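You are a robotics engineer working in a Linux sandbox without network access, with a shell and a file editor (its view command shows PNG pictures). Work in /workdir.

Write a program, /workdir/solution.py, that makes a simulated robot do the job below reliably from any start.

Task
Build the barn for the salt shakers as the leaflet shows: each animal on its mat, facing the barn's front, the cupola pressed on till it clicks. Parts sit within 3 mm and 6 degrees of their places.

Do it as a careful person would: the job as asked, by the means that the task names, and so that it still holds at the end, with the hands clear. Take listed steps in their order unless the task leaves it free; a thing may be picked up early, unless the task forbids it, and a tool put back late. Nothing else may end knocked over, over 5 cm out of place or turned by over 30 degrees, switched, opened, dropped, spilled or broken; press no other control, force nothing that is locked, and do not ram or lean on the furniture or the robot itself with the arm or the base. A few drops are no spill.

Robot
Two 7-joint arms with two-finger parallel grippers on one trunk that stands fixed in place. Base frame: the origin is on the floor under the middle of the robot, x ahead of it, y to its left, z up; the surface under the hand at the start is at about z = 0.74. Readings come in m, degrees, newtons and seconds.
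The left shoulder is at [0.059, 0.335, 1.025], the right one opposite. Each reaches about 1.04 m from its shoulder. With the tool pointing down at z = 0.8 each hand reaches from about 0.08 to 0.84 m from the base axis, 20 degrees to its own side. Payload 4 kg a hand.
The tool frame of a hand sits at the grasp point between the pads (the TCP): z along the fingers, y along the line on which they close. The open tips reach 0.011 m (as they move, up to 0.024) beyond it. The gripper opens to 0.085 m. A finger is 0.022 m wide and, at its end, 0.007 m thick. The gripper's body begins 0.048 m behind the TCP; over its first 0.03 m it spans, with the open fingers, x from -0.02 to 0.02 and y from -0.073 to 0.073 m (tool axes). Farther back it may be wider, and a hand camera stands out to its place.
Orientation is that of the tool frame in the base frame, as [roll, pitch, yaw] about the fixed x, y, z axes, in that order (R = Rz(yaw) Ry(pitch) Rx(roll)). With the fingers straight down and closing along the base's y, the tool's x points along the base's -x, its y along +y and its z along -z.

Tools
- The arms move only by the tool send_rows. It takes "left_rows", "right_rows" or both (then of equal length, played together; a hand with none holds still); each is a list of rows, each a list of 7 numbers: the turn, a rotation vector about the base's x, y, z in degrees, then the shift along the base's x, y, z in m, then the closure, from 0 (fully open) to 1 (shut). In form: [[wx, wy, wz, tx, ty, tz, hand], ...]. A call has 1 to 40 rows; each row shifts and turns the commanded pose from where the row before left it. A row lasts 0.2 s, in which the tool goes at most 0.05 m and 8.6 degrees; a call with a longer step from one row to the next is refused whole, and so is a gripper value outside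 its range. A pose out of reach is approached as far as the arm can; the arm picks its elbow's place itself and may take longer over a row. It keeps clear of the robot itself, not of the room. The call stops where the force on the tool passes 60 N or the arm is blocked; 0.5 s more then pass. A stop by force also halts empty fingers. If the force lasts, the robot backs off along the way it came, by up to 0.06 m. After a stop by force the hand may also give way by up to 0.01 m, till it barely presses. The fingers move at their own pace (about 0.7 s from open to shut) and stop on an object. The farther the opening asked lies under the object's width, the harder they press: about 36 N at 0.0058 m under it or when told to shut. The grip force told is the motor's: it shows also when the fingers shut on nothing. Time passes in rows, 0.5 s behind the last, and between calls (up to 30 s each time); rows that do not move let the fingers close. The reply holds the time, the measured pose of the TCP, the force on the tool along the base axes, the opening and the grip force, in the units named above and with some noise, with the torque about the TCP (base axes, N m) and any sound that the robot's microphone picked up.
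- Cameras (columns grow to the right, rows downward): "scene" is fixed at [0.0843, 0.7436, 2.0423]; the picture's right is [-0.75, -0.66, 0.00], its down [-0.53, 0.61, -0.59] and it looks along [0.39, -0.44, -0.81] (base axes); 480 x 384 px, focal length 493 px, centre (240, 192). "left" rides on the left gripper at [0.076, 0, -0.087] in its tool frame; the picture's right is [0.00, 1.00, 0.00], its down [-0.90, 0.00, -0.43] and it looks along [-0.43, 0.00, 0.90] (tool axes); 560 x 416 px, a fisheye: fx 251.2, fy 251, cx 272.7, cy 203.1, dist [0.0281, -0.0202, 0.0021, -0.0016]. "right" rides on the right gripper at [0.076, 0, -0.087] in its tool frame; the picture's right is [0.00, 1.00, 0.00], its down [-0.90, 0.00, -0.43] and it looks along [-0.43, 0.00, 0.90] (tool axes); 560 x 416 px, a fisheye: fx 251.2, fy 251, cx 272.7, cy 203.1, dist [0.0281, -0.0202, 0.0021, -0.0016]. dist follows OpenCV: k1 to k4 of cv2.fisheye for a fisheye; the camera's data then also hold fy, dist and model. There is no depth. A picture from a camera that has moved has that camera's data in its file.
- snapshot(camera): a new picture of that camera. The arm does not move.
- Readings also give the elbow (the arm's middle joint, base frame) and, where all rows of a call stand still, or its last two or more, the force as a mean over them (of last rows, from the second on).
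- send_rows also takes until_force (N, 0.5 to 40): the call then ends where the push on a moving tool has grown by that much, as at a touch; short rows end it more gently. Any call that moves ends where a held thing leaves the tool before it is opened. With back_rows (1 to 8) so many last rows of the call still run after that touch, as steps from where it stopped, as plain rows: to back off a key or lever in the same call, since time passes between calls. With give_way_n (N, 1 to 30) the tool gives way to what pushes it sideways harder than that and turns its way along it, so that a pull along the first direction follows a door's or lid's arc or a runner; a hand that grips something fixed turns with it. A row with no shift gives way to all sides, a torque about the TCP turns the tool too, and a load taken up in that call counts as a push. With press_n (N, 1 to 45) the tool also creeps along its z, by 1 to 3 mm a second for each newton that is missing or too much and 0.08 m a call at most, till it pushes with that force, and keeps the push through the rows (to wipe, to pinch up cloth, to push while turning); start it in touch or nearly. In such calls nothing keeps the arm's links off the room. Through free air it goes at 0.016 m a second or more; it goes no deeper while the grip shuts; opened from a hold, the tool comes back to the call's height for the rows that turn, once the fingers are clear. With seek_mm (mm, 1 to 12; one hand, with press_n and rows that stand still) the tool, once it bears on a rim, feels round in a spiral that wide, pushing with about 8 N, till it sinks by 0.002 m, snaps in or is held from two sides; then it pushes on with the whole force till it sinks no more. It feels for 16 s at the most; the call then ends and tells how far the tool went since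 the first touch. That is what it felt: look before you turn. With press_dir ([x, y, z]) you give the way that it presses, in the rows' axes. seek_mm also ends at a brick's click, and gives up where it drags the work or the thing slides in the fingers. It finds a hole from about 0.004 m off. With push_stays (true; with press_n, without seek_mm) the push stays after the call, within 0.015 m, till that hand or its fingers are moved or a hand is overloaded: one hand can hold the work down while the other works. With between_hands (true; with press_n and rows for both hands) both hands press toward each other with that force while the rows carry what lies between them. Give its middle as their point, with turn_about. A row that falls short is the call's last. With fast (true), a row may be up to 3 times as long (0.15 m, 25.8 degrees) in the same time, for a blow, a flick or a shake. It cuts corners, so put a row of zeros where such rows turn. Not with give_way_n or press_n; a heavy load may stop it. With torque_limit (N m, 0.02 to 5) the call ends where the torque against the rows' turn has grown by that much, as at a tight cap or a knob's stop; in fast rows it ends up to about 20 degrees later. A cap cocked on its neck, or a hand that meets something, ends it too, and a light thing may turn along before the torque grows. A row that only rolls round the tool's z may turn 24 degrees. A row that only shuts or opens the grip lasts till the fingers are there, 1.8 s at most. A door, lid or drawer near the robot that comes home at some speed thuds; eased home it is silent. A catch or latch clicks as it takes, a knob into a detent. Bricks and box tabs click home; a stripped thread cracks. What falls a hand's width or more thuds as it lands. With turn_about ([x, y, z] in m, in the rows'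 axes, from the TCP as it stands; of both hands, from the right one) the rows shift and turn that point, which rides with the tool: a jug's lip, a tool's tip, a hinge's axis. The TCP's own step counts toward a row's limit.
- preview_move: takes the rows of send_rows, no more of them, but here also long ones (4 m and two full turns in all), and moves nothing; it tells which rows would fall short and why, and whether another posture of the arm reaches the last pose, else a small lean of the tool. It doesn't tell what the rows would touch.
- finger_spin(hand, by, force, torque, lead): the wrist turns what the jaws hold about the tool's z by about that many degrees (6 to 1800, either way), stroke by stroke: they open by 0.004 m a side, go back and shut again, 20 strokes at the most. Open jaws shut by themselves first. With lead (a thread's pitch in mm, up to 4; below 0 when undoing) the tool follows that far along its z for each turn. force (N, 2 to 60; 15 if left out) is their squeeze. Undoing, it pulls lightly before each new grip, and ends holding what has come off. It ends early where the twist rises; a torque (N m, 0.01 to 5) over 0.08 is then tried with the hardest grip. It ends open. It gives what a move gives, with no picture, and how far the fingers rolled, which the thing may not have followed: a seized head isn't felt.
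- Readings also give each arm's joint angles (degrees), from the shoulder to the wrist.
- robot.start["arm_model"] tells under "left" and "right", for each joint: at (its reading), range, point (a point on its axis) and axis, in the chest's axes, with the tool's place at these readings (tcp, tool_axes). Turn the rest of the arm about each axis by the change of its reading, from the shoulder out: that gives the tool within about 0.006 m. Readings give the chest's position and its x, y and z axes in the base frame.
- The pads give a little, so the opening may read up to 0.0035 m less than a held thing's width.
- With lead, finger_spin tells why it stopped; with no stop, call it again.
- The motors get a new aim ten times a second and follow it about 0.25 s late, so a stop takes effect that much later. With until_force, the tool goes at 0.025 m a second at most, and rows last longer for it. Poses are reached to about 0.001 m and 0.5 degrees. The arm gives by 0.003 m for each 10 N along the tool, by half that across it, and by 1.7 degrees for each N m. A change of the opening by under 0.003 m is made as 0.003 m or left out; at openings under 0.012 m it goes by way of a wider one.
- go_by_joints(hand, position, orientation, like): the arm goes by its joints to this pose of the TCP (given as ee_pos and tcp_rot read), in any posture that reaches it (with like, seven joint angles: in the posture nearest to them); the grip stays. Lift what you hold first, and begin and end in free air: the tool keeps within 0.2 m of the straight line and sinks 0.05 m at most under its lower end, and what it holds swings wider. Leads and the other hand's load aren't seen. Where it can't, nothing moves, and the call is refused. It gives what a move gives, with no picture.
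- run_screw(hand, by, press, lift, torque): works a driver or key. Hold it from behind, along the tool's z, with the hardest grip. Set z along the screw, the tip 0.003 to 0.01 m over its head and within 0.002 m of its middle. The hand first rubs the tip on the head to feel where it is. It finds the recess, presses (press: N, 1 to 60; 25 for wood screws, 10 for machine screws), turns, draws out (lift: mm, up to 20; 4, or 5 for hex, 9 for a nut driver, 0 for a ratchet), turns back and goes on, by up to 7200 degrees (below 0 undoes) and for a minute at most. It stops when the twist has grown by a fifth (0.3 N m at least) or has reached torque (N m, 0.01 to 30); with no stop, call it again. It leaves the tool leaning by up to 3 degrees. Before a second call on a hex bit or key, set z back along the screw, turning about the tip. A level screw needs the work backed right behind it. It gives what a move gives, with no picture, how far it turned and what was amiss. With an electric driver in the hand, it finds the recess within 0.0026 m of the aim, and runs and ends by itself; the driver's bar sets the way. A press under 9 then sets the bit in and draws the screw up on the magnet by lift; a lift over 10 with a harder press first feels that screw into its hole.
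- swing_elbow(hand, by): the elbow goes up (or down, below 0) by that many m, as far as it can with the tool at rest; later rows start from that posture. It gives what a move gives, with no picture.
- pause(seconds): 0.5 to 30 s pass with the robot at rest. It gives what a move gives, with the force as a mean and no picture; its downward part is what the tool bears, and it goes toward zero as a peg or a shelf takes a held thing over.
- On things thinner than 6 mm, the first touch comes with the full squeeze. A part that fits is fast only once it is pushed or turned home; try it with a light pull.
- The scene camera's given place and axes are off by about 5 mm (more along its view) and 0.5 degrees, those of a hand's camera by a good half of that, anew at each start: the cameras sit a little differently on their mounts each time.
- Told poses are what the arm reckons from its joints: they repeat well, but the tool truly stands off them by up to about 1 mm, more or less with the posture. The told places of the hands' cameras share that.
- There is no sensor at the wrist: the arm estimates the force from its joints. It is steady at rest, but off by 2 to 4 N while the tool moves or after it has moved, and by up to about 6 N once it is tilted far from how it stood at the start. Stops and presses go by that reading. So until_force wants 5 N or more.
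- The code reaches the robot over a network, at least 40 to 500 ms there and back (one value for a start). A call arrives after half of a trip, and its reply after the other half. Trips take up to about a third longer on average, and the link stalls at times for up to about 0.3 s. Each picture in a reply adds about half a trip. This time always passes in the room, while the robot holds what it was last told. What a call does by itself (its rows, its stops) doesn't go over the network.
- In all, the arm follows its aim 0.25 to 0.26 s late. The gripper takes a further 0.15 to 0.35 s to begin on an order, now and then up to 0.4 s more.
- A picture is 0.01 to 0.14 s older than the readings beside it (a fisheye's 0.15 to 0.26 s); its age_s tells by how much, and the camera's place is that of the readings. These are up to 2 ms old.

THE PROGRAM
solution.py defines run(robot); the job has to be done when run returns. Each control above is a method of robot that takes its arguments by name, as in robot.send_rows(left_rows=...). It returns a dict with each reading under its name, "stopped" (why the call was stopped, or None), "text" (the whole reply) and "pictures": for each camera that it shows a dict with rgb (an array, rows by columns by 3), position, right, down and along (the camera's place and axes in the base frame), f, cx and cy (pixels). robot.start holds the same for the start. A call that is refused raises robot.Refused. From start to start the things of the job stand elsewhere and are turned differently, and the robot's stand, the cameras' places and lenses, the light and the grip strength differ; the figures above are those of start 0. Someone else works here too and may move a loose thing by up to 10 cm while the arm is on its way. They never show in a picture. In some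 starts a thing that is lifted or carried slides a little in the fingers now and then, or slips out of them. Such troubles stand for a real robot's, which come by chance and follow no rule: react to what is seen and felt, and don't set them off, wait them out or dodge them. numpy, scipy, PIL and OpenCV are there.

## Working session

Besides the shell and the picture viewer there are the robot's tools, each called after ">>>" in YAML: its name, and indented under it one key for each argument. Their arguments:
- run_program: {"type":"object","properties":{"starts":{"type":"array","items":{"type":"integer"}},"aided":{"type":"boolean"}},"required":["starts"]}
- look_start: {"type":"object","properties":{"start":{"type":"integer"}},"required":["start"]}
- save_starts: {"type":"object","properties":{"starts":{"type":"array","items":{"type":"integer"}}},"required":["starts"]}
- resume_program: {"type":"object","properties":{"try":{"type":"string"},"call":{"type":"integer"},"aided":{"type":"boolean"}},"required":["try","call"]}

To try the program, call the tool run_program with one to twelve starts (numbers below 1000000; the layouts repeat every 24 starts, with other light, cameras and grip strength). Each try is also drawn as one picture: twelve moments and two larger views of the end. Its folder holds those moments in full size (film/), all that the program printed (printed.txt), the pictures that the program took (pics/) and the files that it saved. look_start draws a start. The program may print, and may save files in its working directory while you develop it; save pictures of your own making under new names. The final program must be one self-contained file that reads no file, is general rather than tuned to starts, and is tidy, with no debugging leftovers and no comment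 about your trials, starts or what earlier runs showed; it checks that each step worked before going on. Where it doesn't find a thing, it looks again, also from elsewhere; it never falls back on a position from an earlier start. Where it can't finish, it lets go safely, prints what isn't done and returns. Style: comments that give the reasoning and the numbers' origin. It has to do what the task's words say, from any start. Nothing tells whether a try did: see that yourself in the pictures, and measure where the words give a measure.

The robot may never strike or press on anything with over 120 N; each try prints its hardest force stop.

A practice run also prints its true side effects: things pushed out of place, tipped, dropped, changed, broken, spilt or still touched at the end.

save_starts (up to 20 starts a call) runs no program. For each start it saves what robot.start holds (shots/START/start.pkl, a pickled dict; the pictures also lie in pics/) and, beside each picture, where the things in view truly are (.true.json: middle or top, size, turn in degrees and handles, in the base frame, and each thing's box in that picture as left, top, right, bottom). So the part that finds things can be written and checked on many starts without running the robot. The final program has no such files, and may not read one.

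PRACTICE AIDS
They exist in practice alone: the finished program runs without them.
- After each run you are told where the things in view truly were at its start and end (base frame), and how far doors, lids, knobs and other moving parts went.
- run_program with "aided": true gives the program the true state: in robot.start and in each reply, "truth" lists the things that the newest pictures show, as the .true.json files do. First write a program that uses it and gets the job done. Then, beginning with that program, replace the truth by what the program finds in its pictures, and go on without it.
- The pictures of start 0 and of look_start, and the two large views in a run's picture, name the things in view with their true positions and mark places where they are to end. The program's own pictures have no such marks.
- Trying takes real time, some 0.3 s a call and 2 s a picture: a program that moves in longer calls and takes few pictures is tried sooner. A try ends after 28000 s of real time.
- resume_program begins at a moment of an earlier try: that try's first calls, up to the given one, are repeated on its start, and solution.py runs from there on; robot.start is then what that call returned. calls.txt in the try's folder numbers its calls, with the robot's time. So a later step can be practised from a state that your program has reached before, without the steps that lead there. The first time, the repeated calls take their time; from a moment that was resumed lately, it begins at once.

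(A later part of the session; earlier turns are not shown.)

```bash
cd /workdir && cat src/e_arm.py src/f_grasps.py
```

```text
# ----------------------------------------------------------------------------
# The arms: what they reach, how they get round things, and the calls that move them.
# ----------------------------------------------------------------------------


class Setback(Exception):
    """Something went wrong that a new look and another try may put right."""


class Missing(Setback):
    """A thing is not where it was thought to be. `last` is its last known pose, if it is not in the scene."""

    def __init__(self, name, why, last=None):
        super().__init__(f"the {name} {why}")
        self.name, self.last = name, last


DOWN = pose(pitch=180)      # a tool that points down, with its camera on the robot's side
REACH = 731                 # shoulder to wrist; 735 would be the stretched arm
CRUISE_GAP = 20             # kept on the way: errors of a far look (3) and of a fast row (5), with room to spare
LOADED_GAP = 28             # and room for a load to slide down in the fingers
NEAR_GAP = 3                # kept in slow, straight moves among things that were seen from close by


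def coordinates(T, near):
    """Position, lean (a level rotation vector) and yaw of a tool, with the yaw within half a turn of `near`."""
    axis = np.cross((0, 0, -1), T[:3, 2])
    lean = axis / (norm(axis) + 1e-12) * angle((0, 0, -1), T[:3, 2])
    yaw = heading(spin(-lean) @ T[:3, :3] @ DOWN[:3, :3])
    return np.array([*T[:3, 3], *lean[:2], near + wrap(yaw - near)])


def tool_at(c):
    return frame(c[:3], spin((c[3], c[4], 0))) @ pose(yaw=c[5]) @ DOWN


class Arm:
    """An arm's geometry, reckoned with the elbow up. The robot swings it outward, which only gives more room."""

    def __init__(self, side):
        self.sign = 1 if side == "left" else -1
        self.shoulder = np.array([59, 335 * self.sign, 1025])
        self.home = pose(370, 490 * self.sign, 1110, 150 * self.sign) @ DOWN     # over the top of anything on the table

    def wrist(self, T):
        """The wrist's centre, from the shoulder."""
        return T[:3, 3] - WRIST_BACK * T[:3, 2] - self.shoulder

    def joints(self, T):
        x, y, z = self.wrist(T)
        span = min(max(math.hypot(x, y, z), 200), UPPER_ARM + FOREARM - 1e-6)
        bearing, rise = math.degrees(math.atan2(y, x)), math.degrees(math.atan2(z, math.hypot(x, y)))
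        j2 = 90 - rise - math.degrees(math.acos((UPPER_ARM ** 2 + span ** 2 - FOREARM ** 2) / (2 * UPPER_ARM * span)))
        j4 = math.degrees(math.acos((span ** 2 - UPPER_ARM ** 2 - FOREARM ** 2) / (2 * UPPER_ARM * FOREARM)))
        R = pose(yaw=bearing, pitch=j2 + j4)[:3, :3].T @ T[:3, :3]
        j5, j6, j7 = (math.degrees(math.atan2(*p)) for p in
                      ((R[1, 2], R[0, 2]), (math.hypot(R[0, 2], R[1, 2]), R[2, 2]), (-R[2, 1], R[2, 0])))
        return [-self.sign * bearing, j2, 0, j4, self.sign * j5, j6, self.sign * j7]

    def ease(self, T):
        """1 for a pose well within all limits, 0 at the edge of one, below 0 beyond it. The joints' ranges are
        cut by what the elbow's outward swing takes; the wrist stays off the trunk and over the table."""
        wrist = self.wrist(T)
        span, (x, y, _) = norm(wrist), wrist + self.shoulder
        if span > REACH:
            return -1
        j5, j6, j7 = self.joints(T)[4:]
        return min(1, (REACH - span) / 50, (span - 280) / 50, (x - 220) / 50, (630 - abs(y)) / 40, (y * self.sign + 260) / 80,
                   (125 - abs(j5)) / 30, (j6 - 10) / 15, (113 - j6) / 10, (j7 + 150) / 25, (172 - j7) / 25)

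    def links(self, T):
        j1, j2, _, j4 = self.joints(T)[:4]
        upper = pose(*self.shoulder, -self.sign * j1, j2)
        return list(zip(LINKS, (upper, upper @ pose(z=UPPER_ARM, pitch=j4))))

    def coordinates(self, T, j7=None):
        """A tool's coordinates, with the yaw counted in whole turns as the last joint has to make them."""
        j1, *_, usual = self.joints(T)
        return coordinates(T, self.sign * (180 - j1 - (usual if j7 is None else j7)))

    def leg(self, a, b, step):
        """Poses between two sets of coordinates, drawn in toward the shoulder where they are out of reach."""
        count = math.ceil(max(norm((b - a)[:3]) / step, (norm((b - a)[3:5]) + abs(b[5] - a[5])) / 8))
        poses = [tool_at(a + (b - a) * (i + 1) / count) for i in range(count)]
        return [shifted(T, self.wrist(T) * min(REACH / norm(self.wrist(T)) - 1, 0)) for T in poses]

    def route(self, start, goal, body, room, cruising, j7=None):
        """The lowest clear way, as three lists of poses: straight up, across, straight down. None if there is none."""
        a, b = self.coordinates(start, j7), self.coordinates(goal)
        rising, sinking = (min(NEAR_GAP, room.gap(body(T), NEAR_GAP + 1) - 1) for T in (start, goal))

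        def clear(poses, gap):
            return all(room.clears(body(T), gap) and self.joints(T)[5] < 115 and norm(self.wrist(T)) > 255 for T in poses)
        for level in np.arange(min(a[2], b[2]), max(a[2], b[2]) + 250, 25):
            top, over = (np.r_[c[:2], max(c[2], level), c[3:]] for c in (a, b))
            up, across, down = self.leg(a, top, 15), self.leg(top, over, 36), self.leg(over, b, 15)
            if clear((up[-1:] or [start]) + across[::-1], cruising) and clear(up, rising) and clear(down, sinking):
                return up, across, down
        return None


class Link:
    """The line to the robot, with its latest readings."""

    def __init__(self, robot):
        self.robot, self.reading = robot, robot.start
        self.clicks = 0

    def call(self, control, **arguments):
        try:
            self.reading = getattr(self.robot, control)(**arguments)
        except self.robot.Refused as refusal:
            raise Setback(f"the robot refused {control}: {refusal}") from None
        self.clicks += any(line.startswith("heard") and ("snap" in line or "click" in line)
                           for line in self.reading["text"].splitlines())
        return self.reading


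class Hand:
    """One hand: its commanded pose and opening, its camera, and the thing that it holds."""

    def __init__(self, link, side):
        self.link, self.side, self.arm = link, side, Arm(side)
        self.aim, self.opening = self.pose, OPEN
        self.mount = MOUNT
        self.load = self.grasp = None       # the name of what it holds, and how

    def read(self, key):
        return self.link.reading[f"{self.side}_{key}"]

    @property
    def pose(self):
        return pose(*np.multiply(self.read("ee_pos"), 1000), *self.read("tcp_rot")[::-1])

    @property
    def width(self):
        return min(1000 * self.read("width"), OPEN)

    @property
    def held(self):
        """The load's pose in the tool frame."""
        return inv(self.grasp.tool)

    def body(self, T, width=None, load=None):
        """All that moves with the tool, at a pose of it: as it is now, or with another opening and (shape, pose) load."""
        if width is None:
            width, load = self.width, self.load and (SHAPES[self.load], self.held)
        things = [(gripper(round(width)), T), (WRIST, T), *self.arm.links(T)]
        return [(load[0], T @ load[1]), *things] if load else things

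    def check_load(self):
        """The thinnest thing held is 3 thick, so fingers that are nearer than 1.2 are empty."""
        if self.load and self.width < 1.2:
            name, self.load = self.load, None
            raise Missing(name, "has slipped out of the fingers", self.pose @ self.held)

    def send(self, path, **options):
        """Go through poses, one a row, and tell why the move was stopped, or None."""
        closure = min(max(1 - self.opening / OPEN, 0), 1)
        rows = [[*turn_between(A, B), *(B[:3, 3] - A[:3, 3]) / 1000, closure] for A, B in zip([self.aim, *path], path)]
        for first in range(0, len(rows), 40):
            reply = self.link.call("send_rows", **{f"{self.side}_rows": np.array(rows[first:first + 40]).tolist()}, **options)
            self.aim = self.pose if reply["stopped"] else path[:first + 40][-1]
            if "left the tool" in (reply["stopped"] or ""):
                self.link.call("pause", seconds=1)      # the fingers take 0.7 s to shut
            self.check_load()
            if reply["stopped"]:
                return reply["stopped"]
        return None

    def follow(self, path):
        """Go through free air and come to rest; three still rows let the lag run out."""
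        goal = path[-1]
        for _ in range(3):
            stopped = self.send([*path, goal, goal, goal])
            if stopped:
                raise Setback(f"the {self.side} hand was stopped: {stopped}")
            off, turned = apart(self.pose, goal)
            if off < 1.6 and turned < 0.8:
                return
            self.aim = self.pose
            if off > 12 or turned > 6:
                break
            path = between(self.aim, goal, 10, 4)
        raise Setback(f"the {self.side} hand stays {off:.0f} mm and {turned:.0f} degrees off its aim")

    def move(self, goal, step=20):
        self.follow(between(self.aim, goal, step, step / 5))

    def feel(self, path, force=7):
        """Go slowly along a straight path until the tool meets something; tell whether it did.
        The force reading wanders by 2 to 4 N in a move, so less than 7 would stop it for nothing."""
        start, way = self.aim, path[-1][:3, 3] - self.aim[:3, 3]
        if not self.send([*path, path[-1]], until_force=force):
            return False
        # After a touch the commanded pose lies on the path, as far along as the tool got.
        self.aim = shifted(start, way * ((self.pose - start)[:3, 3] @ way) / (way @ way))
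        return True

    def press(self, force, **options):
        """Push straight down for three seconds."""
        self.send([self.aim] * 15, press_n=force, press_dir=[0, 0, -1], **options)
        self.aim = self.pose

    def open_to(self, opening):
        """An opening of 0 grips: the fingers stop on what is between them."""
        self.opening = opening
        self.send([self.aim])

    def snapshot(self):
        """The camera's data, and the tool's pose that goes with them."""
        data = self.link.robot.snapshot(camera=self.side)["pictures"][self.side]
        u, _, v = np.linalg.svd(np.c_[data["right"], data["down"], data["along"]])
        return data, frame(1000 * np.array(data["position"]), u @ v) @ inv(MOUNT)

    def picture(self, shot=None):
        data, tool = shot or self.snapshot()
        return Picture(data, tool @ self.mount, [(gripper(round(self.width)), tool)])

    def calibrate(self, shots):
        """Find how the camera sits from the open fingers, which stay put in pictures while all else blurs away."""
        data = {**shots[0][0], "rgb": np.mean([data["rgb"] for data, _ in shots], axis=0)}
        found = fit([(gripper(OPEN), np.eye(4))], DOWN, [Picture(data, DOWN @ MOUNT, [])],
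                    freedom=(3, 3, 3, 1, 1, 1), levels=(8, 4, 2, 1))
        self.mount = inv(found.pose) @ DOWN @ MOUNT


# ----------------------------------------------------------------------------
# Grasps, in each thing's own frame.
# ----------------------------------------------------------------------------

FEEL_FROM = 8       # a felt grasp is approached to this height, and from there straight down


class Grasp(collections.namedtuple("Grasp", "tool width cost up")):
    """The tool's pose with the fingers shut on a width. A felt grasp takes a thing by so little
    that its depth is found by touch; `up` is the way out of it, and None for other grasps."""

    @property
    def felt(self):
        return self.up is not None

    def ready(self, rise=FEEL_FROM):
        return shifted(self.tool, rise * self.up) if self.felt else self.tool


FROM_ABOVE, ALL_ROUND = range(-90, 91, 15), range(-180, 180, 20)


def bites(centre, width, past, turns=(0,), sides=(0,), leans=FROM_ABOVE, cost=0):
    """Grasps whose fingertips go `past` a centre, closing along y turned by `turns` and tipped by `sides`."""
    return [Grasp(pose(*centre, turn, roll=side) @ pose(pitch=-lean) @ pose(yaw=flip) @ DOWN @ pose(z=past - tip_reach(width)),
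                  width, cost + abs(side) / 40 + abs(lean) / 300, None)
            for turn, side, lean, flip in itertools.product(turns, sides, leans, (0, 180))]


def pinches(top, width, depth, leans, cost=0):
    """Felt grasps that close along x, with the pads' lowest edge at a depth under the level frame `top`
    and the middle of what they touch right under it. The pads' ends are flat to 7.9 either side;
    as they lean, that middle moves out to their low corner."""
    grasps = []
    for lean, flip in itertools.product(leans, (90, -90)):
        tips = top @ pose(z=-depth, roll=lean) @ pose(y=7.9 * np.sign(lean))
        tips = shifted(tips, -top[:3, 1] * (inv(top) @ tips)[1, 3] * max(1 - abs(lean) / (4.5 * depth), 0))
        grasps.append(Grasp(tips @ pose(yaw=flip) @ DOWN @ pose(z=-tip_reach(width)), width, cost + abs(lean) / 60, top[:3, 2]))
    return grasps


def plate_bites(offsets, heights, thickness):
    """Bites on a plate's faces, with the fingertips down to one of some heights: the first is the firmest."""
    return [grasp for x in offsets for rank, z in enumerate(heights)
            for grasp in bites((x, 0, z + 7), thickness, 7, cost=abs(x) / 100 + 0.3 * rank)]


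def collar_pinches(roll):
    """The lying vane's collar is 6.2 over the table. Pads that keep to the stem's side of it leave the arrow free."""
    return (pinches(pose(z=-3, roll=-roll), 12, 6.4, (-8, 0, 8))
            + pinches(pose(z=1, roll=-roll), 12, 5.8, (-32, -20, 20, 32), cost=0.3))


VANE_ROLL = 100         # it lies on its collar and the edge of its arrow
GRASPS = {
    # The base has nothing to hold but the 74.2 between two slots; the fingers go 6.4 into them.
    BASE: [grasp for x in (0, -STALL, STALL) for grasp in
           pinches(pose(x), 74.2, 6.3, range(-36, 37, 6), cost=1.5 * abs(x) / STALL)],
    BACK_WALL: plate_bites((0, -30, 30, -60, 60, -90, 90), (56, 68), 8),
    END_WALL: plate_bites((0, -18, 18), (62, 72), 8),
    DIVIDER: plate_bites((0, -14, 14), (22, 35), 8),
    GATE: plate_bites((0, -19, 19, -23, 23), (6, 17), 6) + [g for y in (-4, -7) for g in bites((0, y, 15), 67.6, 9, turns=(90,))],
    GABLE: plate_bites((0,), (72, 82), 6),
    RAIL: plate_bites((0, -12, 12, -16, 16, -68, 68), (3, 9), 6),
    LOFT: bites((0, 0, 13), 10, 10, turns=(90,)) + bites((0, 0, 16), 10, 8, turns=(90,), cost=0.3)
    + bites((0, 0, 16), 40, 8, cost=0.9),
    ROOF: bites((0, 0, 130), 32, 10, turns=(90,)) + bites((0, 0, 133), 32, 7, turns=(0, 90), cost=0.2)
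    + bites((0, 0, 135), 32, 5, turns=(0, 90), cost=0.5),
    # The knuckles stand 32 proud of the pads and the walls only 37 from a mat's middle: outer animals go by the head.
    COW: bites((0, 5, 30.2), 29.5, 12, turns=(90,)) + bites((0, -17.9, 46.4), 23.7, 5, sides=(18,))
    + bites((0, -17.9, 46.4), 23.7, 9, sides=(18,), cost=-0.2),
    PIG: bites((0, 2, 22.8), 30, 15, turns=(90,)) + bites((0, 2, 22.8), 30, 7, turns=(90,), cost=0.3),
    RABBIT: bites((0, -5.7, 66), 19.6, 15, turns=(90,)) + bites((0, -5.7, 66), 19.6, 7, turns=(90,), cost=0.3)
    + bites((0, -7.5, 59), 5.8, 8, sides=(-15,), cost=0.8),
    HEN: bites((0, -12.8, 54.6), 15.8, 15, turns=(90,)) + bites((0, -12.8, 54.6), 15.8, 7, turns=(90,), cost=0.3),
    OWL: bites((0, 2.5, 27.4), 40.4, 13, turns=(90,)) + bites((0, 2.5, 27.4), 40.4, 5, turns=(90,), cost=0.3)
    + bites((0, 0, 50), 34.7, 3, turns=(90, 60, 120), cost=0.8),
    CUPOLA: bites((0, 0, 23), 32, 16, turns=range(0, 180, 30)),
    # Lying, the vane is taken by its collar; standing, by the faces of its arrow.
    VANE: collar_pinches(VANE_ROLL) + bites((-15, 0, ARROW_Z), 3, 8) + bites((-19, 0, ARROW_Z), 3, 6, cost=0.2)
    + bites((17, 0, ARROW_Z), 3, 7, cost=0.5),
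}


def edge_pinches(spots, thickness):
    """A plate that lies flat is taken by two opposite edges, at spots (x, z, width, turn from the plate's x)."""
    return [grasp for (x, z, width, turn), side in itertools.product(spots, (1, -1)) for grasp in
            pinches(pose(x, side * thickness / 2, z, roll=-90 * side) @ pose(yaw=turn), width, thickness, (-20, 0, 20))]


def rim_bites(spots, thickness):
    """A plate that leans on something is taken by whichever edge stands free, at spots (x, z)."""
    return [grasp for x, z in spots for grasp in bites((x, 0, z), thickness, 6, leans=ALL_ROUND, cost=0.5)]


def clasps(shape, centre):
    """Bites from all sides on a rounded thing, wherever the pads meet it at nearly opposite points."""
    grasps, skin = [], shape.skin(2.5)
    for bite in bites(centre, OPEN, 6, range(0, 180, 45), range(-60, 91, 30), ALL_ROUND):
        tips = bite.tool @ pose(z=tip_reach(OPEN))
        points = apply(inv(tips), skin)
        points = points[(np.abs(points[:, 0]) < 11) & (points[:, 2] < 0)]
        low, high = points[:, 1].min(), points[:, 1].max()
        a, b = points[points[:, 1] < low + 1].mean(0), points[points[:, 1] > high - 1].mean(0)
        askew, width = angle(b - a, (0, 1, 0)), high - low
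        # Within 15 degrees the pads hold even if their friction is only 0.3.
        if askew < 15 and width < 72 and max(a[2], b[2]) < -2:
            grasps.append(Grasp(tips @ pose(y=(low + high) / 2, z=-tip_reach(width)), width, 0.5 + askew / 15, None))
    return grasps


@functools.lru_cache(maxsize=None)
def spare_grasps(shape):
    """More grasps, for a thing that has fallen. Plates wider than the hand have only their tabs to pinch."""
    if shape in (*ANIMALS.values(), CUPOLA):
        return clasps(shape, shape.skin(2.5).mean(0))
    return {
        BACK_WALL: edge_pinches([(x, -13, 30, 0) for x in (-STALL, STALL)], 8)
        + rim_bites([(-116, 45), (116, 45), (0, 12), (0, 77)], 8),
        END_WALL: edge_pinches([(0, z, 72, 0) for z in (30, 45)], 8) + rim_bites([(-24, 45), (24, 45), (0, 4)], 8),
        DIVIDER: edge_pinches([(0, z, 72, 0) for z in (12, 25)], 8) + rim_bites([(-24, 25), (24, 25), (0, 4)], 8),
        GATE: edge_pinches([(0, 12, 67.6, 0), (-27, 14, 28, 90), (27, 14, 28, 90)], 6) + rim_bites([(-22, 14), (22, 14), (0, 2)], 6),
        GABLE: edge_pinches([(x, -13, 30, 0) for x in (-50, 50)], 6) + rim_bites([(-70, 35), (70, 35), (0, 12)], 6),
        RAIL: edge_pinches([(x, 11, 22, 90) for x in (0, -77, 77)], 6) + rim_bites([(-73, 11), (73, 11), (0, 8)], 6),
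        LOFT: [grasp for x, y in ((-126, 0), (126, 0), (0, -39), (0, 39)) for grasp in
               bites((x, y, -6), LOFT_THICK, 6, sides=(90,), leans=ALL_ROUND, cost=-1.5)],
        ROOF: [grasp for x in (-EAVE_X, EAVE_X) for y in (-36, 0, 36) for grasp in
               bites((x, y, 6), 16, 3, turns=(90,), leans=ALL_ROUND, cost=0.5)],
        VANE: collar_pinches(-VANE_ROLL) + rim_bites([(-20, ARROW_Z), (18, ARROW_Z)], 3),
    }.get(shape, [])


# ----------------------------------------------------------------------------
# The choice of hand and grasp.
# ----------------------------------------------------------------------------

Access = collections.namedtuple("Access", "opening margin retreat")
# A hand's share of a carry: it takes the thing to the goal with this index, or to a meeting, where it hands it over.
Plan = collections.namedtuple("Plan", "cost hand grasp goal meeting then", defaults=(None, None))

CLEAR = 16          # lifted by this, a part's tabs (10) are well out of their slots
HOVER = 26          # and from this height they still clear them after a slide in the fingers
LEAST_GAP = 1.5     # three times what a close look errs by


def bare_hand(tool, width):
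    return [(gripper(round(width)), tool), (WRIST, tool)]


def access(name, T, grasp, room):
    """How the fingers best get to and from a grasp on a thing at T, or None: their opening, the
    least gap on the way, and how far back along the tool the hand is free to open fully."""
    tool, itself = T @ grasp.ready(), Room([] if name == "base" else [(SHAPES[name], T)])

    def hand(width, back):
        return bare_hand(tool @ pose(z=-back), width)
    # Shut to within 2 of the thing on either side, the fingers must not have met another part of it yet.
    if not (itself.clears(hand(grasp.width + 4, 0), 1) and room.clears(hand(grasp.width, 0), 1)):
        return None
    margin, opening = LEAST_GAP, None
    # Under 13 the gripper would open by way of a wider opening. The base's slots leave 1 of play a side.
    for width in (76.3,) if name == "base" else np.clip(grasp.width + np.array([7, 10, 14, 20]), 13, OPEN):
        way = [part for back in (0, 8, 18, 30, 45) for part in hand(width, back)]
        least = itself.gap(way, room.gap(way, 8))
        if least > margin:
            margin, opening = least, width
    retreat = next((back for back in (70, 90, 120) if opening and room.clears(hand(OPEN, back), 15)), None)
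    return Access(opening, margin, retreat) if retreat else None


def tightness(way):
    return (max(7 - way.margin, 0) / 4) ** 2 if way else math.inf


def effort(arm, tool):
    """What speaks against working with the tool there: little ease, or much lean."""
    lean = angle(tool[:3, 2], (0, 0, -1))
    if lean > 66 or arm.ease(tool) < 0:
        return math.inf
    ease = min(arm.ease(tool), arm.ease(raised(tool, 30)), arm.ease(tool @ pose(z=-70)) + 0.1)
    return 1 - ease + (lean / 50) ** 2 if ease >= 0 else math.inf


def hover(name, goal, room):
    """Where a thing waits over its goal: a little to one side if it would else brush past a neighbour."""
    def clearance(T):
        return room.gap([(SHAPES[name], T)], 5.5)
    return max((raised(goal, HOVER) @ pose(x, y) for x, y in ((0, 0), (0, -7), (7, 0), (-7, 0), (0, 7))), key=clearance)


class Carry:
    """The ways to carry a thing from its start to one of some goals."""

    def __init__(self, hands, name, start, goals, room, grasps=None):
        self.hands, self.name, self.start, self.goals, self.room = hands, name, start, goals, room
        self.grasps = grasps or GRASPS[SHAPES[name]]
        self.tightness = functools.lru_cache(maxsize=None)(
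            lambda index, number: tightness(access(name, start if number is None else goals[number], self.grasps[index], room)))

    def takings(self):
        """(cost, grasp's index, hand) wherever a hand reaches a grasp at the start."""
        for (index, grasp), hand in itertools.product(enumerate(self.grasps), self.hands):
            tool = self.start @ grasp.tool
            cost = grasp.cost + effort(hand.arm, tool)
            if cost < math.inf:
                # Stretched farther than 815, an arm may be blocked when it tries to raise the base's 5 N.
                yield cost + 4 * (self.name == "base" and norm((tool[:3, 3] - hand.arm.shoulder)[:2]) > 815), index, hand

    def passable(self, hand, grasp, start, end):
        body = functools.partial(hand.body, width=grasp.width, load=(SHAPES[self.name], inv(grasp.tool)))
        return hand.arm.route(start @ grasp.tool, end @ grasp.tool, body, self.room, LOADED_GAP) is not None

    def direct(self):
        """The best plan for one hand, or None."""
        options = [(cost + effort(hand.arm, goal @ self.grasps[index].tool), index, number, hand)
                   for cost, index, hand in self.takings() for number, goal in enumerate(self.goals)]
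        best, plan = math.inf, None
        for cost, index, number, hand in sorted(options, key=lambda option: option[0]):
            if cost >= best:
                break
            cost += self.tightness(index, None)
            if cost < best and cost + self.tightness(index, number) < best and self.passable(
                    hand, self.grasps[index], raised(self.start, CLEAR), hover(self.name, self.goals[number], self.room)):
                best = cost + self.tightness(index, number)
                plan = Plan(best, hand, self.grasps[index], number)
        return plan

    def relayed(self, spots):
        """A plan in which one hand picks the thing up and the other takes it over above one of some spots, or None."""
        puttings = [(grasp.cost + effort(hand.arm, goal @ grasp.tool), index, number, hand)
                    for index, grasp in enumerate(self.grasps) if not grasp.felt
                    for number, goal in enumerate(self.goals) for hand in self.hands]

        def best(options, tight):
            reached = sorted((option for option in options if option[0] < math.inf), key=lambda option: option[0])
            rated = ((option[0] + tight(*option[1:-1]), *option[1:]) for option in reached[:400])
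            return list(itertools.islice((option for option in rated if option[0] < math.inf), 80))
        pairs = []
        for (taking, first, giver), (putting, second, number, taker) in itertools.product(
                best(self.takings(), lambda index: self.tightness(index, None)), best(puttings, self.tightness)):
            # The wrists need some 65 degrees between them; beyond 125 the tools would have to lean too far.
            spread = angle(self.grasps[first].tool[:3, 2], self.grasps[second].tool[:3, 2])
            if giver is not taker and 65 < spread < 125:
                pairs.append((taking + putting + (spread / 70) ** 2, first, second, number, giver, taker))
        crowding = functools.lru_cache(maxsize=None)(lambda i, j: self.crowding(self.grasps[i], self.grasps[j]))
        roomy = ((cost + crowding(first, second), first, second, *rest)
                 for cost, first, second, *rest in sorted(pairs, key=lambda pair: pair[0])[:600])
        roomy = itertools.islice((pair for pair in roomy if pair[0] < math.inf), 40)
        for cost, first, second, number, giver, taker in sorted(roomy, key=lambda pair: pair[0]):
            plan = Plan(cost, giver, self.grasps[first], number, None, Plan(cost, taker, self.grasps[second], number))
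            meeting = self.meeting(plan, spots)
            if meeting is not None:
                return plan._replace(meeting=meeting)
        return None

    def crowding(self, given, taken):
        """What speaks against both hands holding the thing at once: one has to get in, and the other out."""
        cost = tightness(access(self.name, np.eye(4), taken, Room(bare_hand(given.tool, given.width))))
        if cost == math.inf:
            return cost
        return cost + tightness(access(self.name, np.eye(4), given._replace(up=None), Room(bare_hand(taken.tool, taken.width))))

    def meeting(self, plan, spots):
        """The thing's pose for a handover: low over free table, with each hand coming down from its own side."""
        shares, shape = (plan, plan.then), SHAPES[self.name]
        a, b = (share.grasp.tool[:3, 2] for share in shares)
        up, leftward = -unit(a + b), plan.hand.arm.sign * unit(b - a)
        square = inv(frame(shape.middle, np.c_[np.cross(leftward, up), leftward, up]))
        options = []
        for yaw, pitch, roll in itertools.product((0, -30, 30, -60, 60), (0, -25), (0, -20, 20)):
            turned = pose(yaw=yaw, pitch=pitch, roll=roll) @ square
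            lowest = TABLE_Z - apply(turned, shape.corners)[:, 2].min()
            for (crowded, x, y), high in itertools.product(spots, (70, 140, 230)):
                T = shifted(turned, (x, y, lowest + high))
                cost = crowded / 2 + high / 150 + effort(plan.hand.arm, T @ plan.grasp.tool)
                if cost < math.inf:
                    options.append((cost + effort(plan.then.hand.arm, T @ plan.then.grasp.tool), len(options), T))
        for _, _, T in sorted(option for option in options if option[0] < math.inf)[:150]:
            there, back = ([share.hand.body(T @ share.grasp.tool @ pose(z=-by), OPEN) for share in shares] for by in (0, 70))
            if (self.room.clears([(shape, T), *there[0], *there[1], *back[0], *back[1]], LOADED_GAP)
                    and Room(there[0][2:]).clears(there[1], 40) and Room(there[1][2:]).clears(there[0], 40)
                    and self.passable(plan.hand, plan.grasp, raised(self.start, CLEAR), T)
                    and self.passable(plan.then.hand, plan.then.grasp, T, hover(self.name, self.goals[plan.goal], self.room))):
                return T
        return None
```

```bash
cd /workdir && cat src/g_scene.py src/i_task.py
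```

```text
# ----------------------------------------------------------------------------
# The scene: where each thing is thought to be, and how that is kept up to date.
# ----------------------------------------------------------------------------

# How each loose thing rests on the table, in the order of the search: large and plain things first.
RESTS = {"rack": pose(z=TABLE_Z + 16), "base": pose(z=TABLE_Z + 20), "loft": pose(z=TABLE_Z + LOFT_THICK),
         "roof": pose(z=TABLE_Z + TAB), "leaflet": pose(z=TABLE_Z + 6, roll=-30),
         **dict.fromkeys(("owl", "hen", "pig", "cupola", "rabbit", "cow"), pose(z=TABLE_Z)),
         "vane": pose(z=TABLE_Z + 6.2, roll=VANE_ROLL)}
# From close by, a thing in its place has a presence of 0.5 to 0.9, and an empty place one under 0.35.
THERE = 0.43
# The boards repeat themselves, though: the base laid one stall off still has 0.63.
SURELY_THERE = dict.fromkeys(("base", "loft"), 0.68)
CAMERA_ERROR = (0.6, 0.6, 0.6, 0.15, 0.15, 0.15)       # the arm's 1 mm at most, and what calibrating leaves
FALLEN = (30, 30, 15, 25, 25, 30)
TABLE_MIDDLE = np.array([600, 0])
ELBOW_ROOM = 18     # left between the barn and what waits beside it; the knuckles overhang the base by 14
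# Where the hands look from to see it all, as (x, y to the hand's own side, z, yaw, lean): they cover the table twice.
SURVEY = {"left": [(500, 360, 1040, 15, 0), (660, 330, 1120, 90, 0), (520, 120, 1040, 0, 0)],
          "right": [(500, 360, 1040, -15, 0), (680, 330, 1050, -15, 15), (660, 30, 1050, 0, 20), (500, 30, 1040, 0, 0)]}


def kit(name):
    """A thing as it is at the start, as (shape, pose) parts: the rack is full."""
    inmates = RACK_PLACES if name == "rack" else {}
    return [(SHAPES[name], np.eye(4)), *((SHAPES[part], pose(*at)) for part, at in inmates.items())]


def placed(parts, T):
    return [(shape, T @ place) for shape, place in parts]


def tumbles(name, tilts):
    """Ways for a thing to lie on the table: with a face (1), an edge (2) or a corner (3) of its frame's cube up."""
    turns = [inv(aimed(np.zeros(3), np.array(up))) for up in itertools.product((-1, 0, 1), repeat=3) if np.count_nonzero(up) in tilts]
    return [raised(T, TABLE_Z - bounds([(SHAPES[name], T)])[0][2]) for T in turns]


class Scene:
    def __init__(self):
        self.poses, self.supports = {}, {}      # a thing without a support rests on the table, or where it fell
        self.extent = None                      # two corners of a rectangle that is known to be table
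        self.enough = dict(SURELY_THERE)        # the presence asked of a thing, where that is not THERE
        self.doubted = {}                       # the presence that a thing had when it was last missed

    def copy(self):
        twin = copy.copy(self)
        twin.poses, twin.supports = dict(self.poses), dict(self.supports)
        return twin

    def add(self, name, T, support=None):
        self.poses[name], self.supports[name] = T, support

    def enter(self, name, T):
        """Add a thing as it is at the start. The table stands square to the
        robot, so the rectangle round all that stands on it is part of it."""
        self.add(name, T)
        for part, at in RACK_PLACES.items() if name == "rack" else ():
            self.add(part, T @ pose(*at), name)
        if name != "leaflet":
            corners = np.array([*bounds([(SHAPES[name], T)]), *(self.extent or ())])
            self.extent = corners.min(0), corners.max(0)

    def remove(self, name):
        del self.poses[name], self.supports[name]

    def stack(self, name):
        """A thing and all that stands on it."""
        return [name] + [top for other, support in self.supports.items() if support == name for top in self.stack(other)]

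    def foot(self, name):
        return self.foot(self.supports[name]) if self.supports[name] else name

    def things(self, but=()):
        return [(SHAPES[name], T) for name, T in self.poses.items() if name not in but]

    def parts(self, name):
        return [(SHAPES[top], inv(self.poses[name]) @ self.poses[top]) for top in self.stack(name)]

    def move(self, name, T):
        by = T @ inv(self.poses[name])
        for top in self.stack(name):
            self.poses[top] = by @ self.poses[top]

    def room(self, but=()):
        return Room([TABLE, *self.things(but)])

    def rack_place(self, name):
        return self.poses["rack"] @ pose(*RACK_PLACES[name])

    def fallen(self, name):
        """Whether a thing has no support and does not rest on the table as it should."""
        rest = RESTS.get(name)
        return not self.supports[name] and (rest is None or not np.allclose(self.poses[name][2], rest[2], atol=0.01))

    def spots(self, step, but=(), more=()):
        """Free places on the table, as (cost, x, y): the cost is for being near to things or to the table's edge."""
        room, probe = Room([*self.things(but), *more]), Shape(lathe([(25, 0), (25, 200)], RED, sides=8))
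        low, high = (corner[:2] for corner in self.extent)
        for x, y in itertools.product(np.arange(low[0] + 15, min(high[0] - 15, 740), step), np.arange(low[1] + 15, high[1] - 15, step)):
            gap = room.gap([(probe, pose(x, y, TABLE_Z))], min(60, *((x, y) - low + 20), *(high + 20 - (x, y))))
            if gap > ELBOW_ROOM:
                yield ((60 - gap) / 20) ** 2, x, y

    def refit(self, name, pictures, loads=(), levels=(5, 3, 1.7, 1)):
        """Correct where a thing stands on the table; tell whether the pictures let it be about where it was."""
        old, parts, others = self.poses[name], self.parts(name), [*self.things(self.stack(name)), *loads]
        T = fit(parts, old, pictures, others, levels=levels).pose
        if not within(old, T, 8, 15):       # too far to be trusted: it may have caught on something else
            T = old
        seen = presence(placed(parts, T), pictures, others)
        if seen >= max(THERE, self.enough.get(name, THERE)):
            self.move(name, T)
            return True
        self.doubted[name] = presence(placed(parts, T), pictures, others, doubt=1)
        return self.doubted[name] >= self.enough.get(name, THERE)

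    def shows(self, name, pictures, but=()):
        """Whether the pictures let a thing be where it is thought to be, give or take the play in a slot."""
        thing, others = [(SHAPES[name], np.eye(4))], self.things([name, *but])
        T = fit(thing, self.poses[name], pictures, others, (1, 1, 1, 1, 1, 1), levels=(3, 1.7)).pose
        self.doubted[name] = presence(placed(thing, T), pictures, others, doubt=1)
        return self.doubted[name] >= min(THERE, self.enough.get(name, THERE))

    def align(self, support, pictures, loads=()):
        """Take out what each camera's told pose is off by, so that whatever
        is then measured in the pictures is measured from this support."""
        others = [*self.things(self.stack(support)), *loads]
        for picture in pictures:
            camera = picture.camera
            parts = placed(self.parts(support), inv(camera) @ self.poses[support])
            picture.move(camera @ inv(fit(parts, camera, [picture], others, CAMERA_ERROR, levels=(1.7, 1)).pose))

    def search(self, name, pictures, centre, reach, but=()):
        """(presence, pose) of the likeliest place where a thing rests on the table as it should, within reach of a centre."""
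        parts = self.parts(name) if name in self.poses else kit(name)
        known = self.things([*self.stack(name), *but])
        room, large = Room(known), SHAPES[name].radius > 180
        guesses = candidates(parts, [RESTS[name]], pictures, known, centre, reach)
        best = 0, None
        for guess in itertools.islice((T for T, _ in guesses if room.clears(placed(parts, T), -8)), 4):
            T = fit(parts, guess, pictures, known, levels=(6, 3, 1.7) if large else (3, 1.7)).pose
            if room.clears(placed(parts, T), -3):
                best = max(best, (presence(placed(parts, T), pictures, known), T), key=lambda found: found[0])
        return best

    def search_fallen(self, name, pictures, centre, reach, tilts, but=()):
        """The same for a thing that may lie any way up, on the table or on other things."""
        parts, known = [(SHAPES[name], np.eye(4))], self.things([name, *but])
        room = Room([TABLE, *known])
        guesses = [self.poses[name]] if name in self.poses else []
        for T, eye in candidates(parts, tumbles(name, tilts), pictures, known, centre, reach)[:12]:
            # Where the table's level is taken up by other things, it is nearer to the camera that saw it.
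            way = unit(eye - apply(T, SHAPES[name].middle))
            guesses += itertools.islice((U for U in (shifted(T, way * by) for by in range(0, 200, 6))
                                         if room.clears(placed(parts, U), -5)), 1)
        rough = sorted((fit(parts, T, pictures, known, FALLEN, levels=(6, 4, 3)) for T in guesses), key=lambda found: -found.score)
        best = 0, None
        for found in rough[:5]:
            T = fit(parts, found.pose, pictures, known, FALLEN, levels=(3, 1.7, 1.7, 1)).pose
            # It has to rest on something, and it reaches into nothing but a slot.
            if -TAB - 1 < room.gap(placed(parts, T), 8) < 6:
                best = max(best, (presence(placed(parts, T), pictures, known), T), key=lambda found: found[0])
        return best

    def locate(self, name, pictures, centre, reach, but=()):
        """Search for a thing, in the less likely ways of lying only as long as it is not plainly seen. Tell whether it was found."""
        best = self.search(name, pictures, centre, reach, but) if name in RESTS else (0, None)
        for tilts in ((1,), (2, 3)) if name not in ("rack", "base") else ():
            if best[0] < 0.65:
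                seen, T = self.search_fallen(name, pictures, centre, reach, tilts, but)
                # With more freedom a fit is always a little better, which proves nothing.
                best = (seen, T) if seen > best[0] + 0.05 else best
        if best[0] >= THERE:
            self.note(name, best[1])
        return best[0] >= THERE

    def note(self, name, T):
        """Put a thing where a search has found it."""
        if name not in self.poses:
            return self.enter(name, T)
        old, support, doubted = self.poses[name], None, self.doubted.pop(name, 1)
        if name in RACK_PLACES:         # a plate looks the same from both faces
            T = min((T, T @ pose(yaw=180)), key=lambda twin: apart(old, twin)[1])
        if within(old, T, 3, 181 if name == "cupola" else 6):
            # It was there all along, in a glare perhaps. Less will have to do in close pictures of it.
            self.enough[name] = min(self.enough.get(name, THERE), 0.75 * doubted)
            support = self.supports[name]
        if name in RACK_PLACES and within(T, self.rack_place(name), 3, 3):
            T, support = self.rack_place(name), "rack"
        self.supports[name] = support
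        self.move(name, T)

    def take_stock(self, name, pictures):
        """Search for a thing round where it was, and for those near it that may have been knocked. Tell whether it was found."""
        centre = apply(self.poses[name], SHAPES[name].middle)[:2]
        near = [other for other, T in self.poses.items() if other not in (*self.stack(name), "leaflet")
                and norm(apply(T, SHAPES[other].middle)[:2] - centre) < 100 + SHAPES[other].radius]
        upset = [other for other in near if other not in ("rack", "base") and not self.shows(other, pictures, [name])]
        # It may have been moved by 100, or have toppled by its own length.
        if not self.locate(name, pictures, centre, 140, upset):
            return False
        for other in upset:
            if not self.shows(other, pictures):
                self.locate(other, pictures, self.poses[other][:2, 3], 100)
        return True


def viewpoints(hand, targets, others, unlike, allowed):
    """Up to three tool poses, best first, from which a hand's camera sees much of some things,
    and from another side than the cameras at the places `unlike`."""
    low, high = bounds(targets)
    centre, size = (low + high) / 2, norm(high - low) / 2
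    now = hand.aim @ hand.mount

    def worth(eye, hiders):
        pitch = size / norm(centre - eye) / 14
        owner = draw(View(aimed(eye, centre), pitch, -16 * pitch, -16 * pitch, 33, 33), targets + hiders)[2]
        baseline = min((min(angle(eye - centre, side * (old - centre)) for side in (1, -1)) for old in unlike), default=90)
        return math.sqrt(np.sum((owner >= 0) & (owner < len(targets)))) * pitch * min(baseline / 50, 1)

    def tool_for(eye):
        # The things are to appear over the fingers: in the picture's middle, or to one side of it.
        tools = [aimed(eye, centre) @ pose(yaw=roll) @ pose(roll=-8) @ pose(pitch=aside) @ inv(hand.mount)
                 for roll in range(0, 360, 30) for aside in (0, -28, 28)]
        eased = [(hand.arm.ease(T), T) for T in tools]
        usable = sorted(((apart(hand.aim, T)[1] / 120 - ease, index) for index, (ease, T) in enumerate(eased) if ease > 0.2 and T[2, 2] < -0.3))
        return next((tools[index] for _, index in usable[:6] if allowed(tools[index])), None)

    found = []
    ahead = apply(inv(now), centre)
    if ahead[2] > 0 and abs(ahead[0]) < 0.7 * ahead[2] and -0.5 < ahead[1] / ahead[2] < 0.1 and allowed(hand.aim):
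        found.append((1.5 * worth(now[:3, 3], others + hand.body(hand.aim)[:1]), hand.aim))       # staying saves a move
    eyes = [centre + pose(yaw=bearing, pitch=-rise)[:3, 0] * (size + distance)
            for bearing in range(0, 360, 24) for rise in (20, 40, 60, 85) for distance in (140, 210, 290)]
    tools = ((worth(eye, []), eye) for eye in eyes if norm(eye - hand.arm.shoulder) < REACH + 230)
    for bound, eye in sorted(tools, key=lambda option: -option[0]):
        if len(found) >= 3 and bound <= found[0][0]:
            break
        tool = tool_for(eye)
        if tool is not None:
            found = sorted([*found, (worth(eye, others), tool)], key=lambda option: -option[0])
    return [tool for value, tool in found[:3] if value > 0]


# ----------------------------------------------------------------------------
# The job.
# ----------------------------------------------------------------------------

Step = collections.namedtuple("Step", "support places")


def step(support, x, y, z, yaws=(0,)):
    return Step(support, [pose(x, y, z, yaw) for yaw in yaws])


LOFT_Z = WALL_HIGH + LOFT_THICK
EITHER_WAY, CROSSWISE, ANY_WAY = (0, 180), (90, -90), range(0, 360, 20)
# The leaflet's steps in their order: what a part stands on, its place in the base's
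# frame (x to the right seen from the front, y to the back) and the yaws that fit.
STEPS = {"back wall": step("base", 0, BACK_Y, 0),
         "right end wall": step("base", SIDE, MAT_Y, 0, CROSSWISE),
         "left end wall": step("base", -SIDE, MAT_Y, 0, CROSSWISE),
         "cow": step("base", -STALL, MAT_Y, 0),
         "pig": step("base", 0, MAT_Y, 0),
         "rabbit": step("base", STALL, MAT_Y, 0),
         "right divider": step("base", STALL / 2, MAT_Y, 0, CROSSWISE),
         "left divider": step("base", -STALL / 2, MAT_Y, 0, CROSSWISE),
         "right gate": step("base", STALL, GATE_Y, 0),
         "middle gate": step("base", 0, GATE_Y, 0),
         "left gate": step("base", -STALL, GATE_Y, 0),
         "loft": step("base", 0, MAT_Y, LOFT_Z, EITHER_WAY),
         "gable": step("loft", 0, MAT_Y + LOFT_SLOT_Y, LOFT_Z),
         "hen": step("loft", -LOFT_MAT, MAT_Y, LOFT_Z),
         "owl": step("loft", LOFT_MAT, MAT_Y, LOFT_Z),
         "rail": step("loft", 0, MAT_Y - LOFT_SLOT_Y, LOFT_Z),
         "roof": step("loft", 0, MAT_Y, LOFT_Z, EITHER_WAY),
         "cupola": step("roof", 0, MAT_Y, LOFT_Z + PLINTH, ANY_WAY),
         "vane": step("cupola", 0, MAT_Y, LOFT_Z + PLINTH + CUPOLA_HIGH)}

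# The animals that each of these parts shuts in.
SHUT_IN = {"loft": ("cow", "pig", "rabbit"), "roof": ("hen", "owl")}

TOLERANCE = (3, 6)          # from the task
BARN = Shape(box(296, 132, (-20, 130), RED))        # the room that the barn will take near the table
EASY = 2.8                  # the cost of a carry up to which no better way is looked for


def in_the_way(name, T, site):
    return not Room([(BARN, site)]).clears([(SHAPES[name], T)], ELBOW_ROOM)


def handy(hands, scene, name, T, site):
    """Whether a thing at T is out of the way, and can be fetched with ease when the barn has grown up to its turn."""
    if in_the_way(name, T, site):
        return False
    before = list(STEPS)[:list(STEPS).index(name)]
    built = [(BASE, site), *((SHAPES[part], site @ STEPS[part].places[0]) for part in before)]
    # The vane only has to be picked up: the other hand takes it from there.
    goals = [T] if name == "vane" else [site @ place for place in STEPS[name].places]
    plan = Carry(hands, name, T, goals, Room([TABLE, *built, *scene.things([name, "base", *before])])).direct()
    return plan is not None and plan.cost < EASY


def parkings(hands, scene, name, site):
    """For one free spot after another, the poses in which a small thing would be handy there."""
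    x0, y0, _ = scene.poses[name][:3, 3]
    spots = sorted(scene.spots(22, [name], [(BARN, site)]), key=lambda spot: spot[0] + math.hypot(spot[1] - x0, spot[2] - y0) / 400)
    for _, x, y in spots[:30]:
        places = [pose(x, y, yaw=heading(site) + turn) @ RESTS[name] for turn in (0, 90, 180, 270)]
        yield from filter(None, [[T for T in places if handy(hands, scene, name, T, site)]])


def sites(scene):
    """Places to build at, best first: facing the robot, where both hands reach all of the barn, with little to clear away."""
    here, fixed = scene.poses["base"], Room(scene.things(("base", *SMALL)))
    small = [Room([(SHAPES[name], scene.poses[name])]) for name in SMALL if name in scene.poses]
    rated = []
    for site in [here, *(pose(x, y, here[2, 3], yaw) for x in range(470, 671, 20) for y in range(-100, 101, 15)
                         for yaw in range(-120, -59, 10))]:
        x, y, turn = site[0, 3], site[1, 3], wrap(heading(site) + 90)
        cost = ((x - 560) / 55) ** 2 + (y / 70) ** 2 + (turn / 25) ** 2 + (site is not here)
        gap = fixed.gap([(BARN, site)], 40) if cost < 7 else 0
        if gap > 12:
            crowd = sum(not thing.clears([(BARN, site)], ELBOW_ROOM) for thing in small)
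            rated.append((cost + ((40 - gap) / 15) ** 2 + 0.6 * crowd, len(rated), site))
    kept = []
    for _, _, site in sorted(rated):
        if not any(within(site, other, 40, 25) for other in kept):
            kept.append(site)
    return kept


def plan_site(hands, scene):
    """Where to build, and which small things are to wait where."""
    for site in sites(scene)[:8]:
        future, moves = scene.copy(), []
        for name in SMALL:
            if name not in future.poses or future.fallen(name) or handy(hands, future, name, future.poses[name], site):
                continue
            for places in parkings(hands, future, name, site):
                plan = Carry(hands, name, future.poses[name], places, future.room([name])).direct()
                if plan and plan.cost < EASY:
                    future.add(name, places[plan.goal])
                    moves.append((name, places[plan.goal]))
                    break
            if in_the_way(name, future.poses[name], site):
                break
        else:
            return site, moves
    raise Setback("there is no room to build the barn within reach")


class Builder(Handler):
    """Each step is passed over once it is done, so that after a setback the job is simply begun again."""

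    def __init__(self, robot):
        super().__init__(robot)
        self.job, self.done = None, set()
        self.stowings = collections.Counter()

    def survey(self):
        for hand in self.hands:
            hand.move(raised(hand.aim, max(hand.arm.home[2, 3] - hand.aim[2, 3], 1)), 40)
        for hand in self.hands:
            self.unfold(hand)
        pictures = self.overview()
        for name in RESTS:
            centre, reach = TABLE_MIDDLE, 800
            if name == "leaflet" and "rack" in self.scene.poses:
                # It is only in the way where it stands close behind the rack; farther off, the table's edges mimic it.
                centre, reach = apply(self.scene.poses["rack"], (0, 330, 0))[:2], 300
            if name not in self.scene.poses:
                seen, T = self.scene.search(name, pictures, centre, reach)
                if seen >= THERE:
                    self.scene.enter(name, T)
        # A small thing may be hidden behind another for now, but these are too large for that.
        for name in ("rack", "base", "loft", "roof"):
            if name not in self.scene.poses:
                raise Setback(f"the {name} is nowhere to be seen")

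    def lay_base(self):
        """Clear a site and bring the base there, with a halt on the way if one hand cannot do it in one go."""
        scene = self.scene
        site, moves = plan_site(self.hands, scene)
        if site is scene.poses["base"]:
            site = None
        for name, place in moves:
            self.carry(name, lambda: [place])
        if site is None:
            return
        room = scene.room(["base"])
        if Carry(self.hands, "base", scene.poses["base"], [site], room).direct() is None:
            halts = [pose(x, y, site[2, 3], yaw) for x in (560, 600, 640, 700) for y in (-40, 0, 40) for yaw in range(0, 360, 20)]
            halts = [T for T in halts if room.clears([(BASE, raised(T, 20))], 15)]
            self.carry("base", lambda: halts)
        self.carry("base", lambda: [site])

    def nearest_place(self, name):
        """The place of a part that is nearest to where it is, and how far off it is, as a share of the tolerance."""
        base, T, middle = self.scene.poses["base"], self.scene.poses[name], pose(*SHAPES[name].middle)
        places = [base @ place for place in STEPS[name].places]
        if name == "cupola":
            places = [places[0] @ pose(yaw=heading(inv(places[0]) @ T))]
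        return min(((place, max(np.divide(apart(place @ middle, T @ middle), TOLERANCE))) for place in places), key=lambda p: p[1])

    def in_place(self, name):
        """Tabs leave no play, but an animal or the vane is set again unless it is right by more than the
        measuring errs (1 mm, 2 degrees). After three tries a near miss is left, and told at the end."""
        tries = self.deliveries[name, STEPS[name].support]
        limit = 2.5 if tries >= 3 else 0.67 if tries < 2 and name in (*ANIMALS, "vane") else 1
        return name in self.scene.poses and self.nearest_place(name)[1] <= limit

    def stow(self, name):
        """Bring a part to where it can wait and be fetched well: to its slots in the rack, or onto free table."""
        self.stowings[name] += 1
        if name in RACK_PLACES:
            return self.carry(name, lambda: [self.scene.rack_place(name)], "rack")
        for places in itertools.islice(parkings(self.hands, self.scene, name, self.scene.poses["base"]), 0, 12, 4):
            plan = self.plan(name, places)
            if plan:
                return self.carry(name, lambda: places, None, plan)
        raise Missing(name, "cannot be got out of where it is")

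    def clear_up(self, names):
        """Of these parts, put back those that were knocked out of the rack, and clear away those that have got in the way."""
        scene = self.scene
        for name in names:
            if name in scene.poses and not scene.supports[name] and self.stowings[name] < 2 and (
                    name in RACK_PLACES or name in SMALL and in_the_way(name, scene.poses[name], scene.poses["base"])):
                self.stow(name)

    def audit(self, names):
        """See that some animals have not been brushed since they were set; look closer at any that seems to have moved."""
        poses = self.scene.poses
        pictures = self.look_round([(SHAPES[name], poses[name]) for name in names], 2)
        for name in names:
            earlier = inv(poses["base"]) @ poses[name]
            self.inspect(name, pictures)
            if within(poses["base"] @ earlier, poses[name], 1.5, 3):
                poses[name] = poses["base"] @ earlier
            else:
                self.inspect(name, self.look_round([(SHAPES[name], poses[name])], 2))
            if not self.in_place(name):
                raise Setback(f"the {name} has been pushed out of its place")

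    def fit_in(self, name):
        scene, (support, places) = self.scene, STEPS[name]
        later = list(STEPS)[list(STEPS).index(name) + 1:]

        def goals():
            return [scene.poses["base"] @ place for place in places]
        if name not in scene.poses:
            self.find(name)
        if not self.in_place(name):
            if not scene.fallen(name):      # what has fallen lies on top of what it has knocked
                self.clear_up(later)
            if name in SHUT_IN:
                self.audit(SHUT_IN[name])
            plan = self.plan(name, goals())
            if plan is None and (name in SMALL or name in RACK_PLACES and scene.supports[name] != "rack"):
                self.stow(name)
            self.carry(name, goals, support, plan)
        if not self.in_place(name):
            raise Setback(f"the {name} is not quite in its place")
        place, error = self.nearest_place(name)
        scene.supports[name] = support
        if error <= 1 and name not in (*ANIMALS, "vane"):
            scene.poses[name] = place       # its slots hold it more exactly than it can be measured

    def click_on(self):
        """Press the cupola over its peg's catch. That takes some 20 N, at which it
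        would slide in a grip, so the shut fingertips push on its top."""
        def tool(yaw):
            return pose(*apply(self.scene.poses["cupola"], (0, 0, CUPOLA_HIGH + tip_reach(0))), yaw) @ DOWN
        hand, yaw = min(itertools.product(self.hands, range(0, 360, 30)), key=lambda option:
                        effort(option[0].arm, tool(option[1])) + apart(option[0].aim, tool(option[1]))[1] / 500)
        self.rest(self.other(hand))
        self.travel(hand, raised(tool(yaw), 25), 0)
        self.confirm("cupola", [self.picture(hand)])
        clicks = self.link.clicks
        hand.move(raised(tool(yaw), 10), 5)
        hand.feel(between(hand.aim, raised(tool(yaw), -3), 2, 2))
        for force in (30, 38, 45):
            hand.press(force)
            if self.link.clicks > clicks:
                break
        else:
            print("The cupola was pressed on with 45 N, but no click was heard.")
        # The push leaves the commanded pose up to 30 under the tool.
        hand.send(between(hand.aim, raised(hand.aim, 50), 5, 2))
        hand.aim = hand.pose

    def once(self, job, work):
        self.job = job
        if job not in self.done:
            work()
            self.done.add(job)

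    def assemble(self):
        self.once("search for the parts", self.survey)
        self.once("base", self.lay_base)
        for name in STEPS:
            self.job = name
            self.fit_in(name)
            if name == "cupola":
                self.once("cupola's click", self.click_on)

    def build(self):
        setback, setbacks = None, collections.Counter()
        while setbacks[self.job] < 10:
            try:
                if setback:
                    self.recover(setback)
                self.assemble()
                break
            except Setback as new:
                print(f"Setback with the {self.job}: {new}.")
                setback = new
                setbacks[self.job] += 1
        for hand in self.hands:
            with contextlib.suppress(Setback):
                if hand.load:
                    self.set_down(hand)
        for hand in self.hands:
            with contextlib.suppress(Setback):
                self.withdraw(hand)
        left = [name for name in STEPS if "base" not in self.scene.poses or name not in self.scene.poses
                or self.nearest_place(name)[1] > 1] + ["cupola's click"] * ("cupola's click" not in self.done)
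        print("Not done: the " + ", the ".join(left) + "." if left else "The barn is built.")


def run(robot):
    Builder(robot).build()
```

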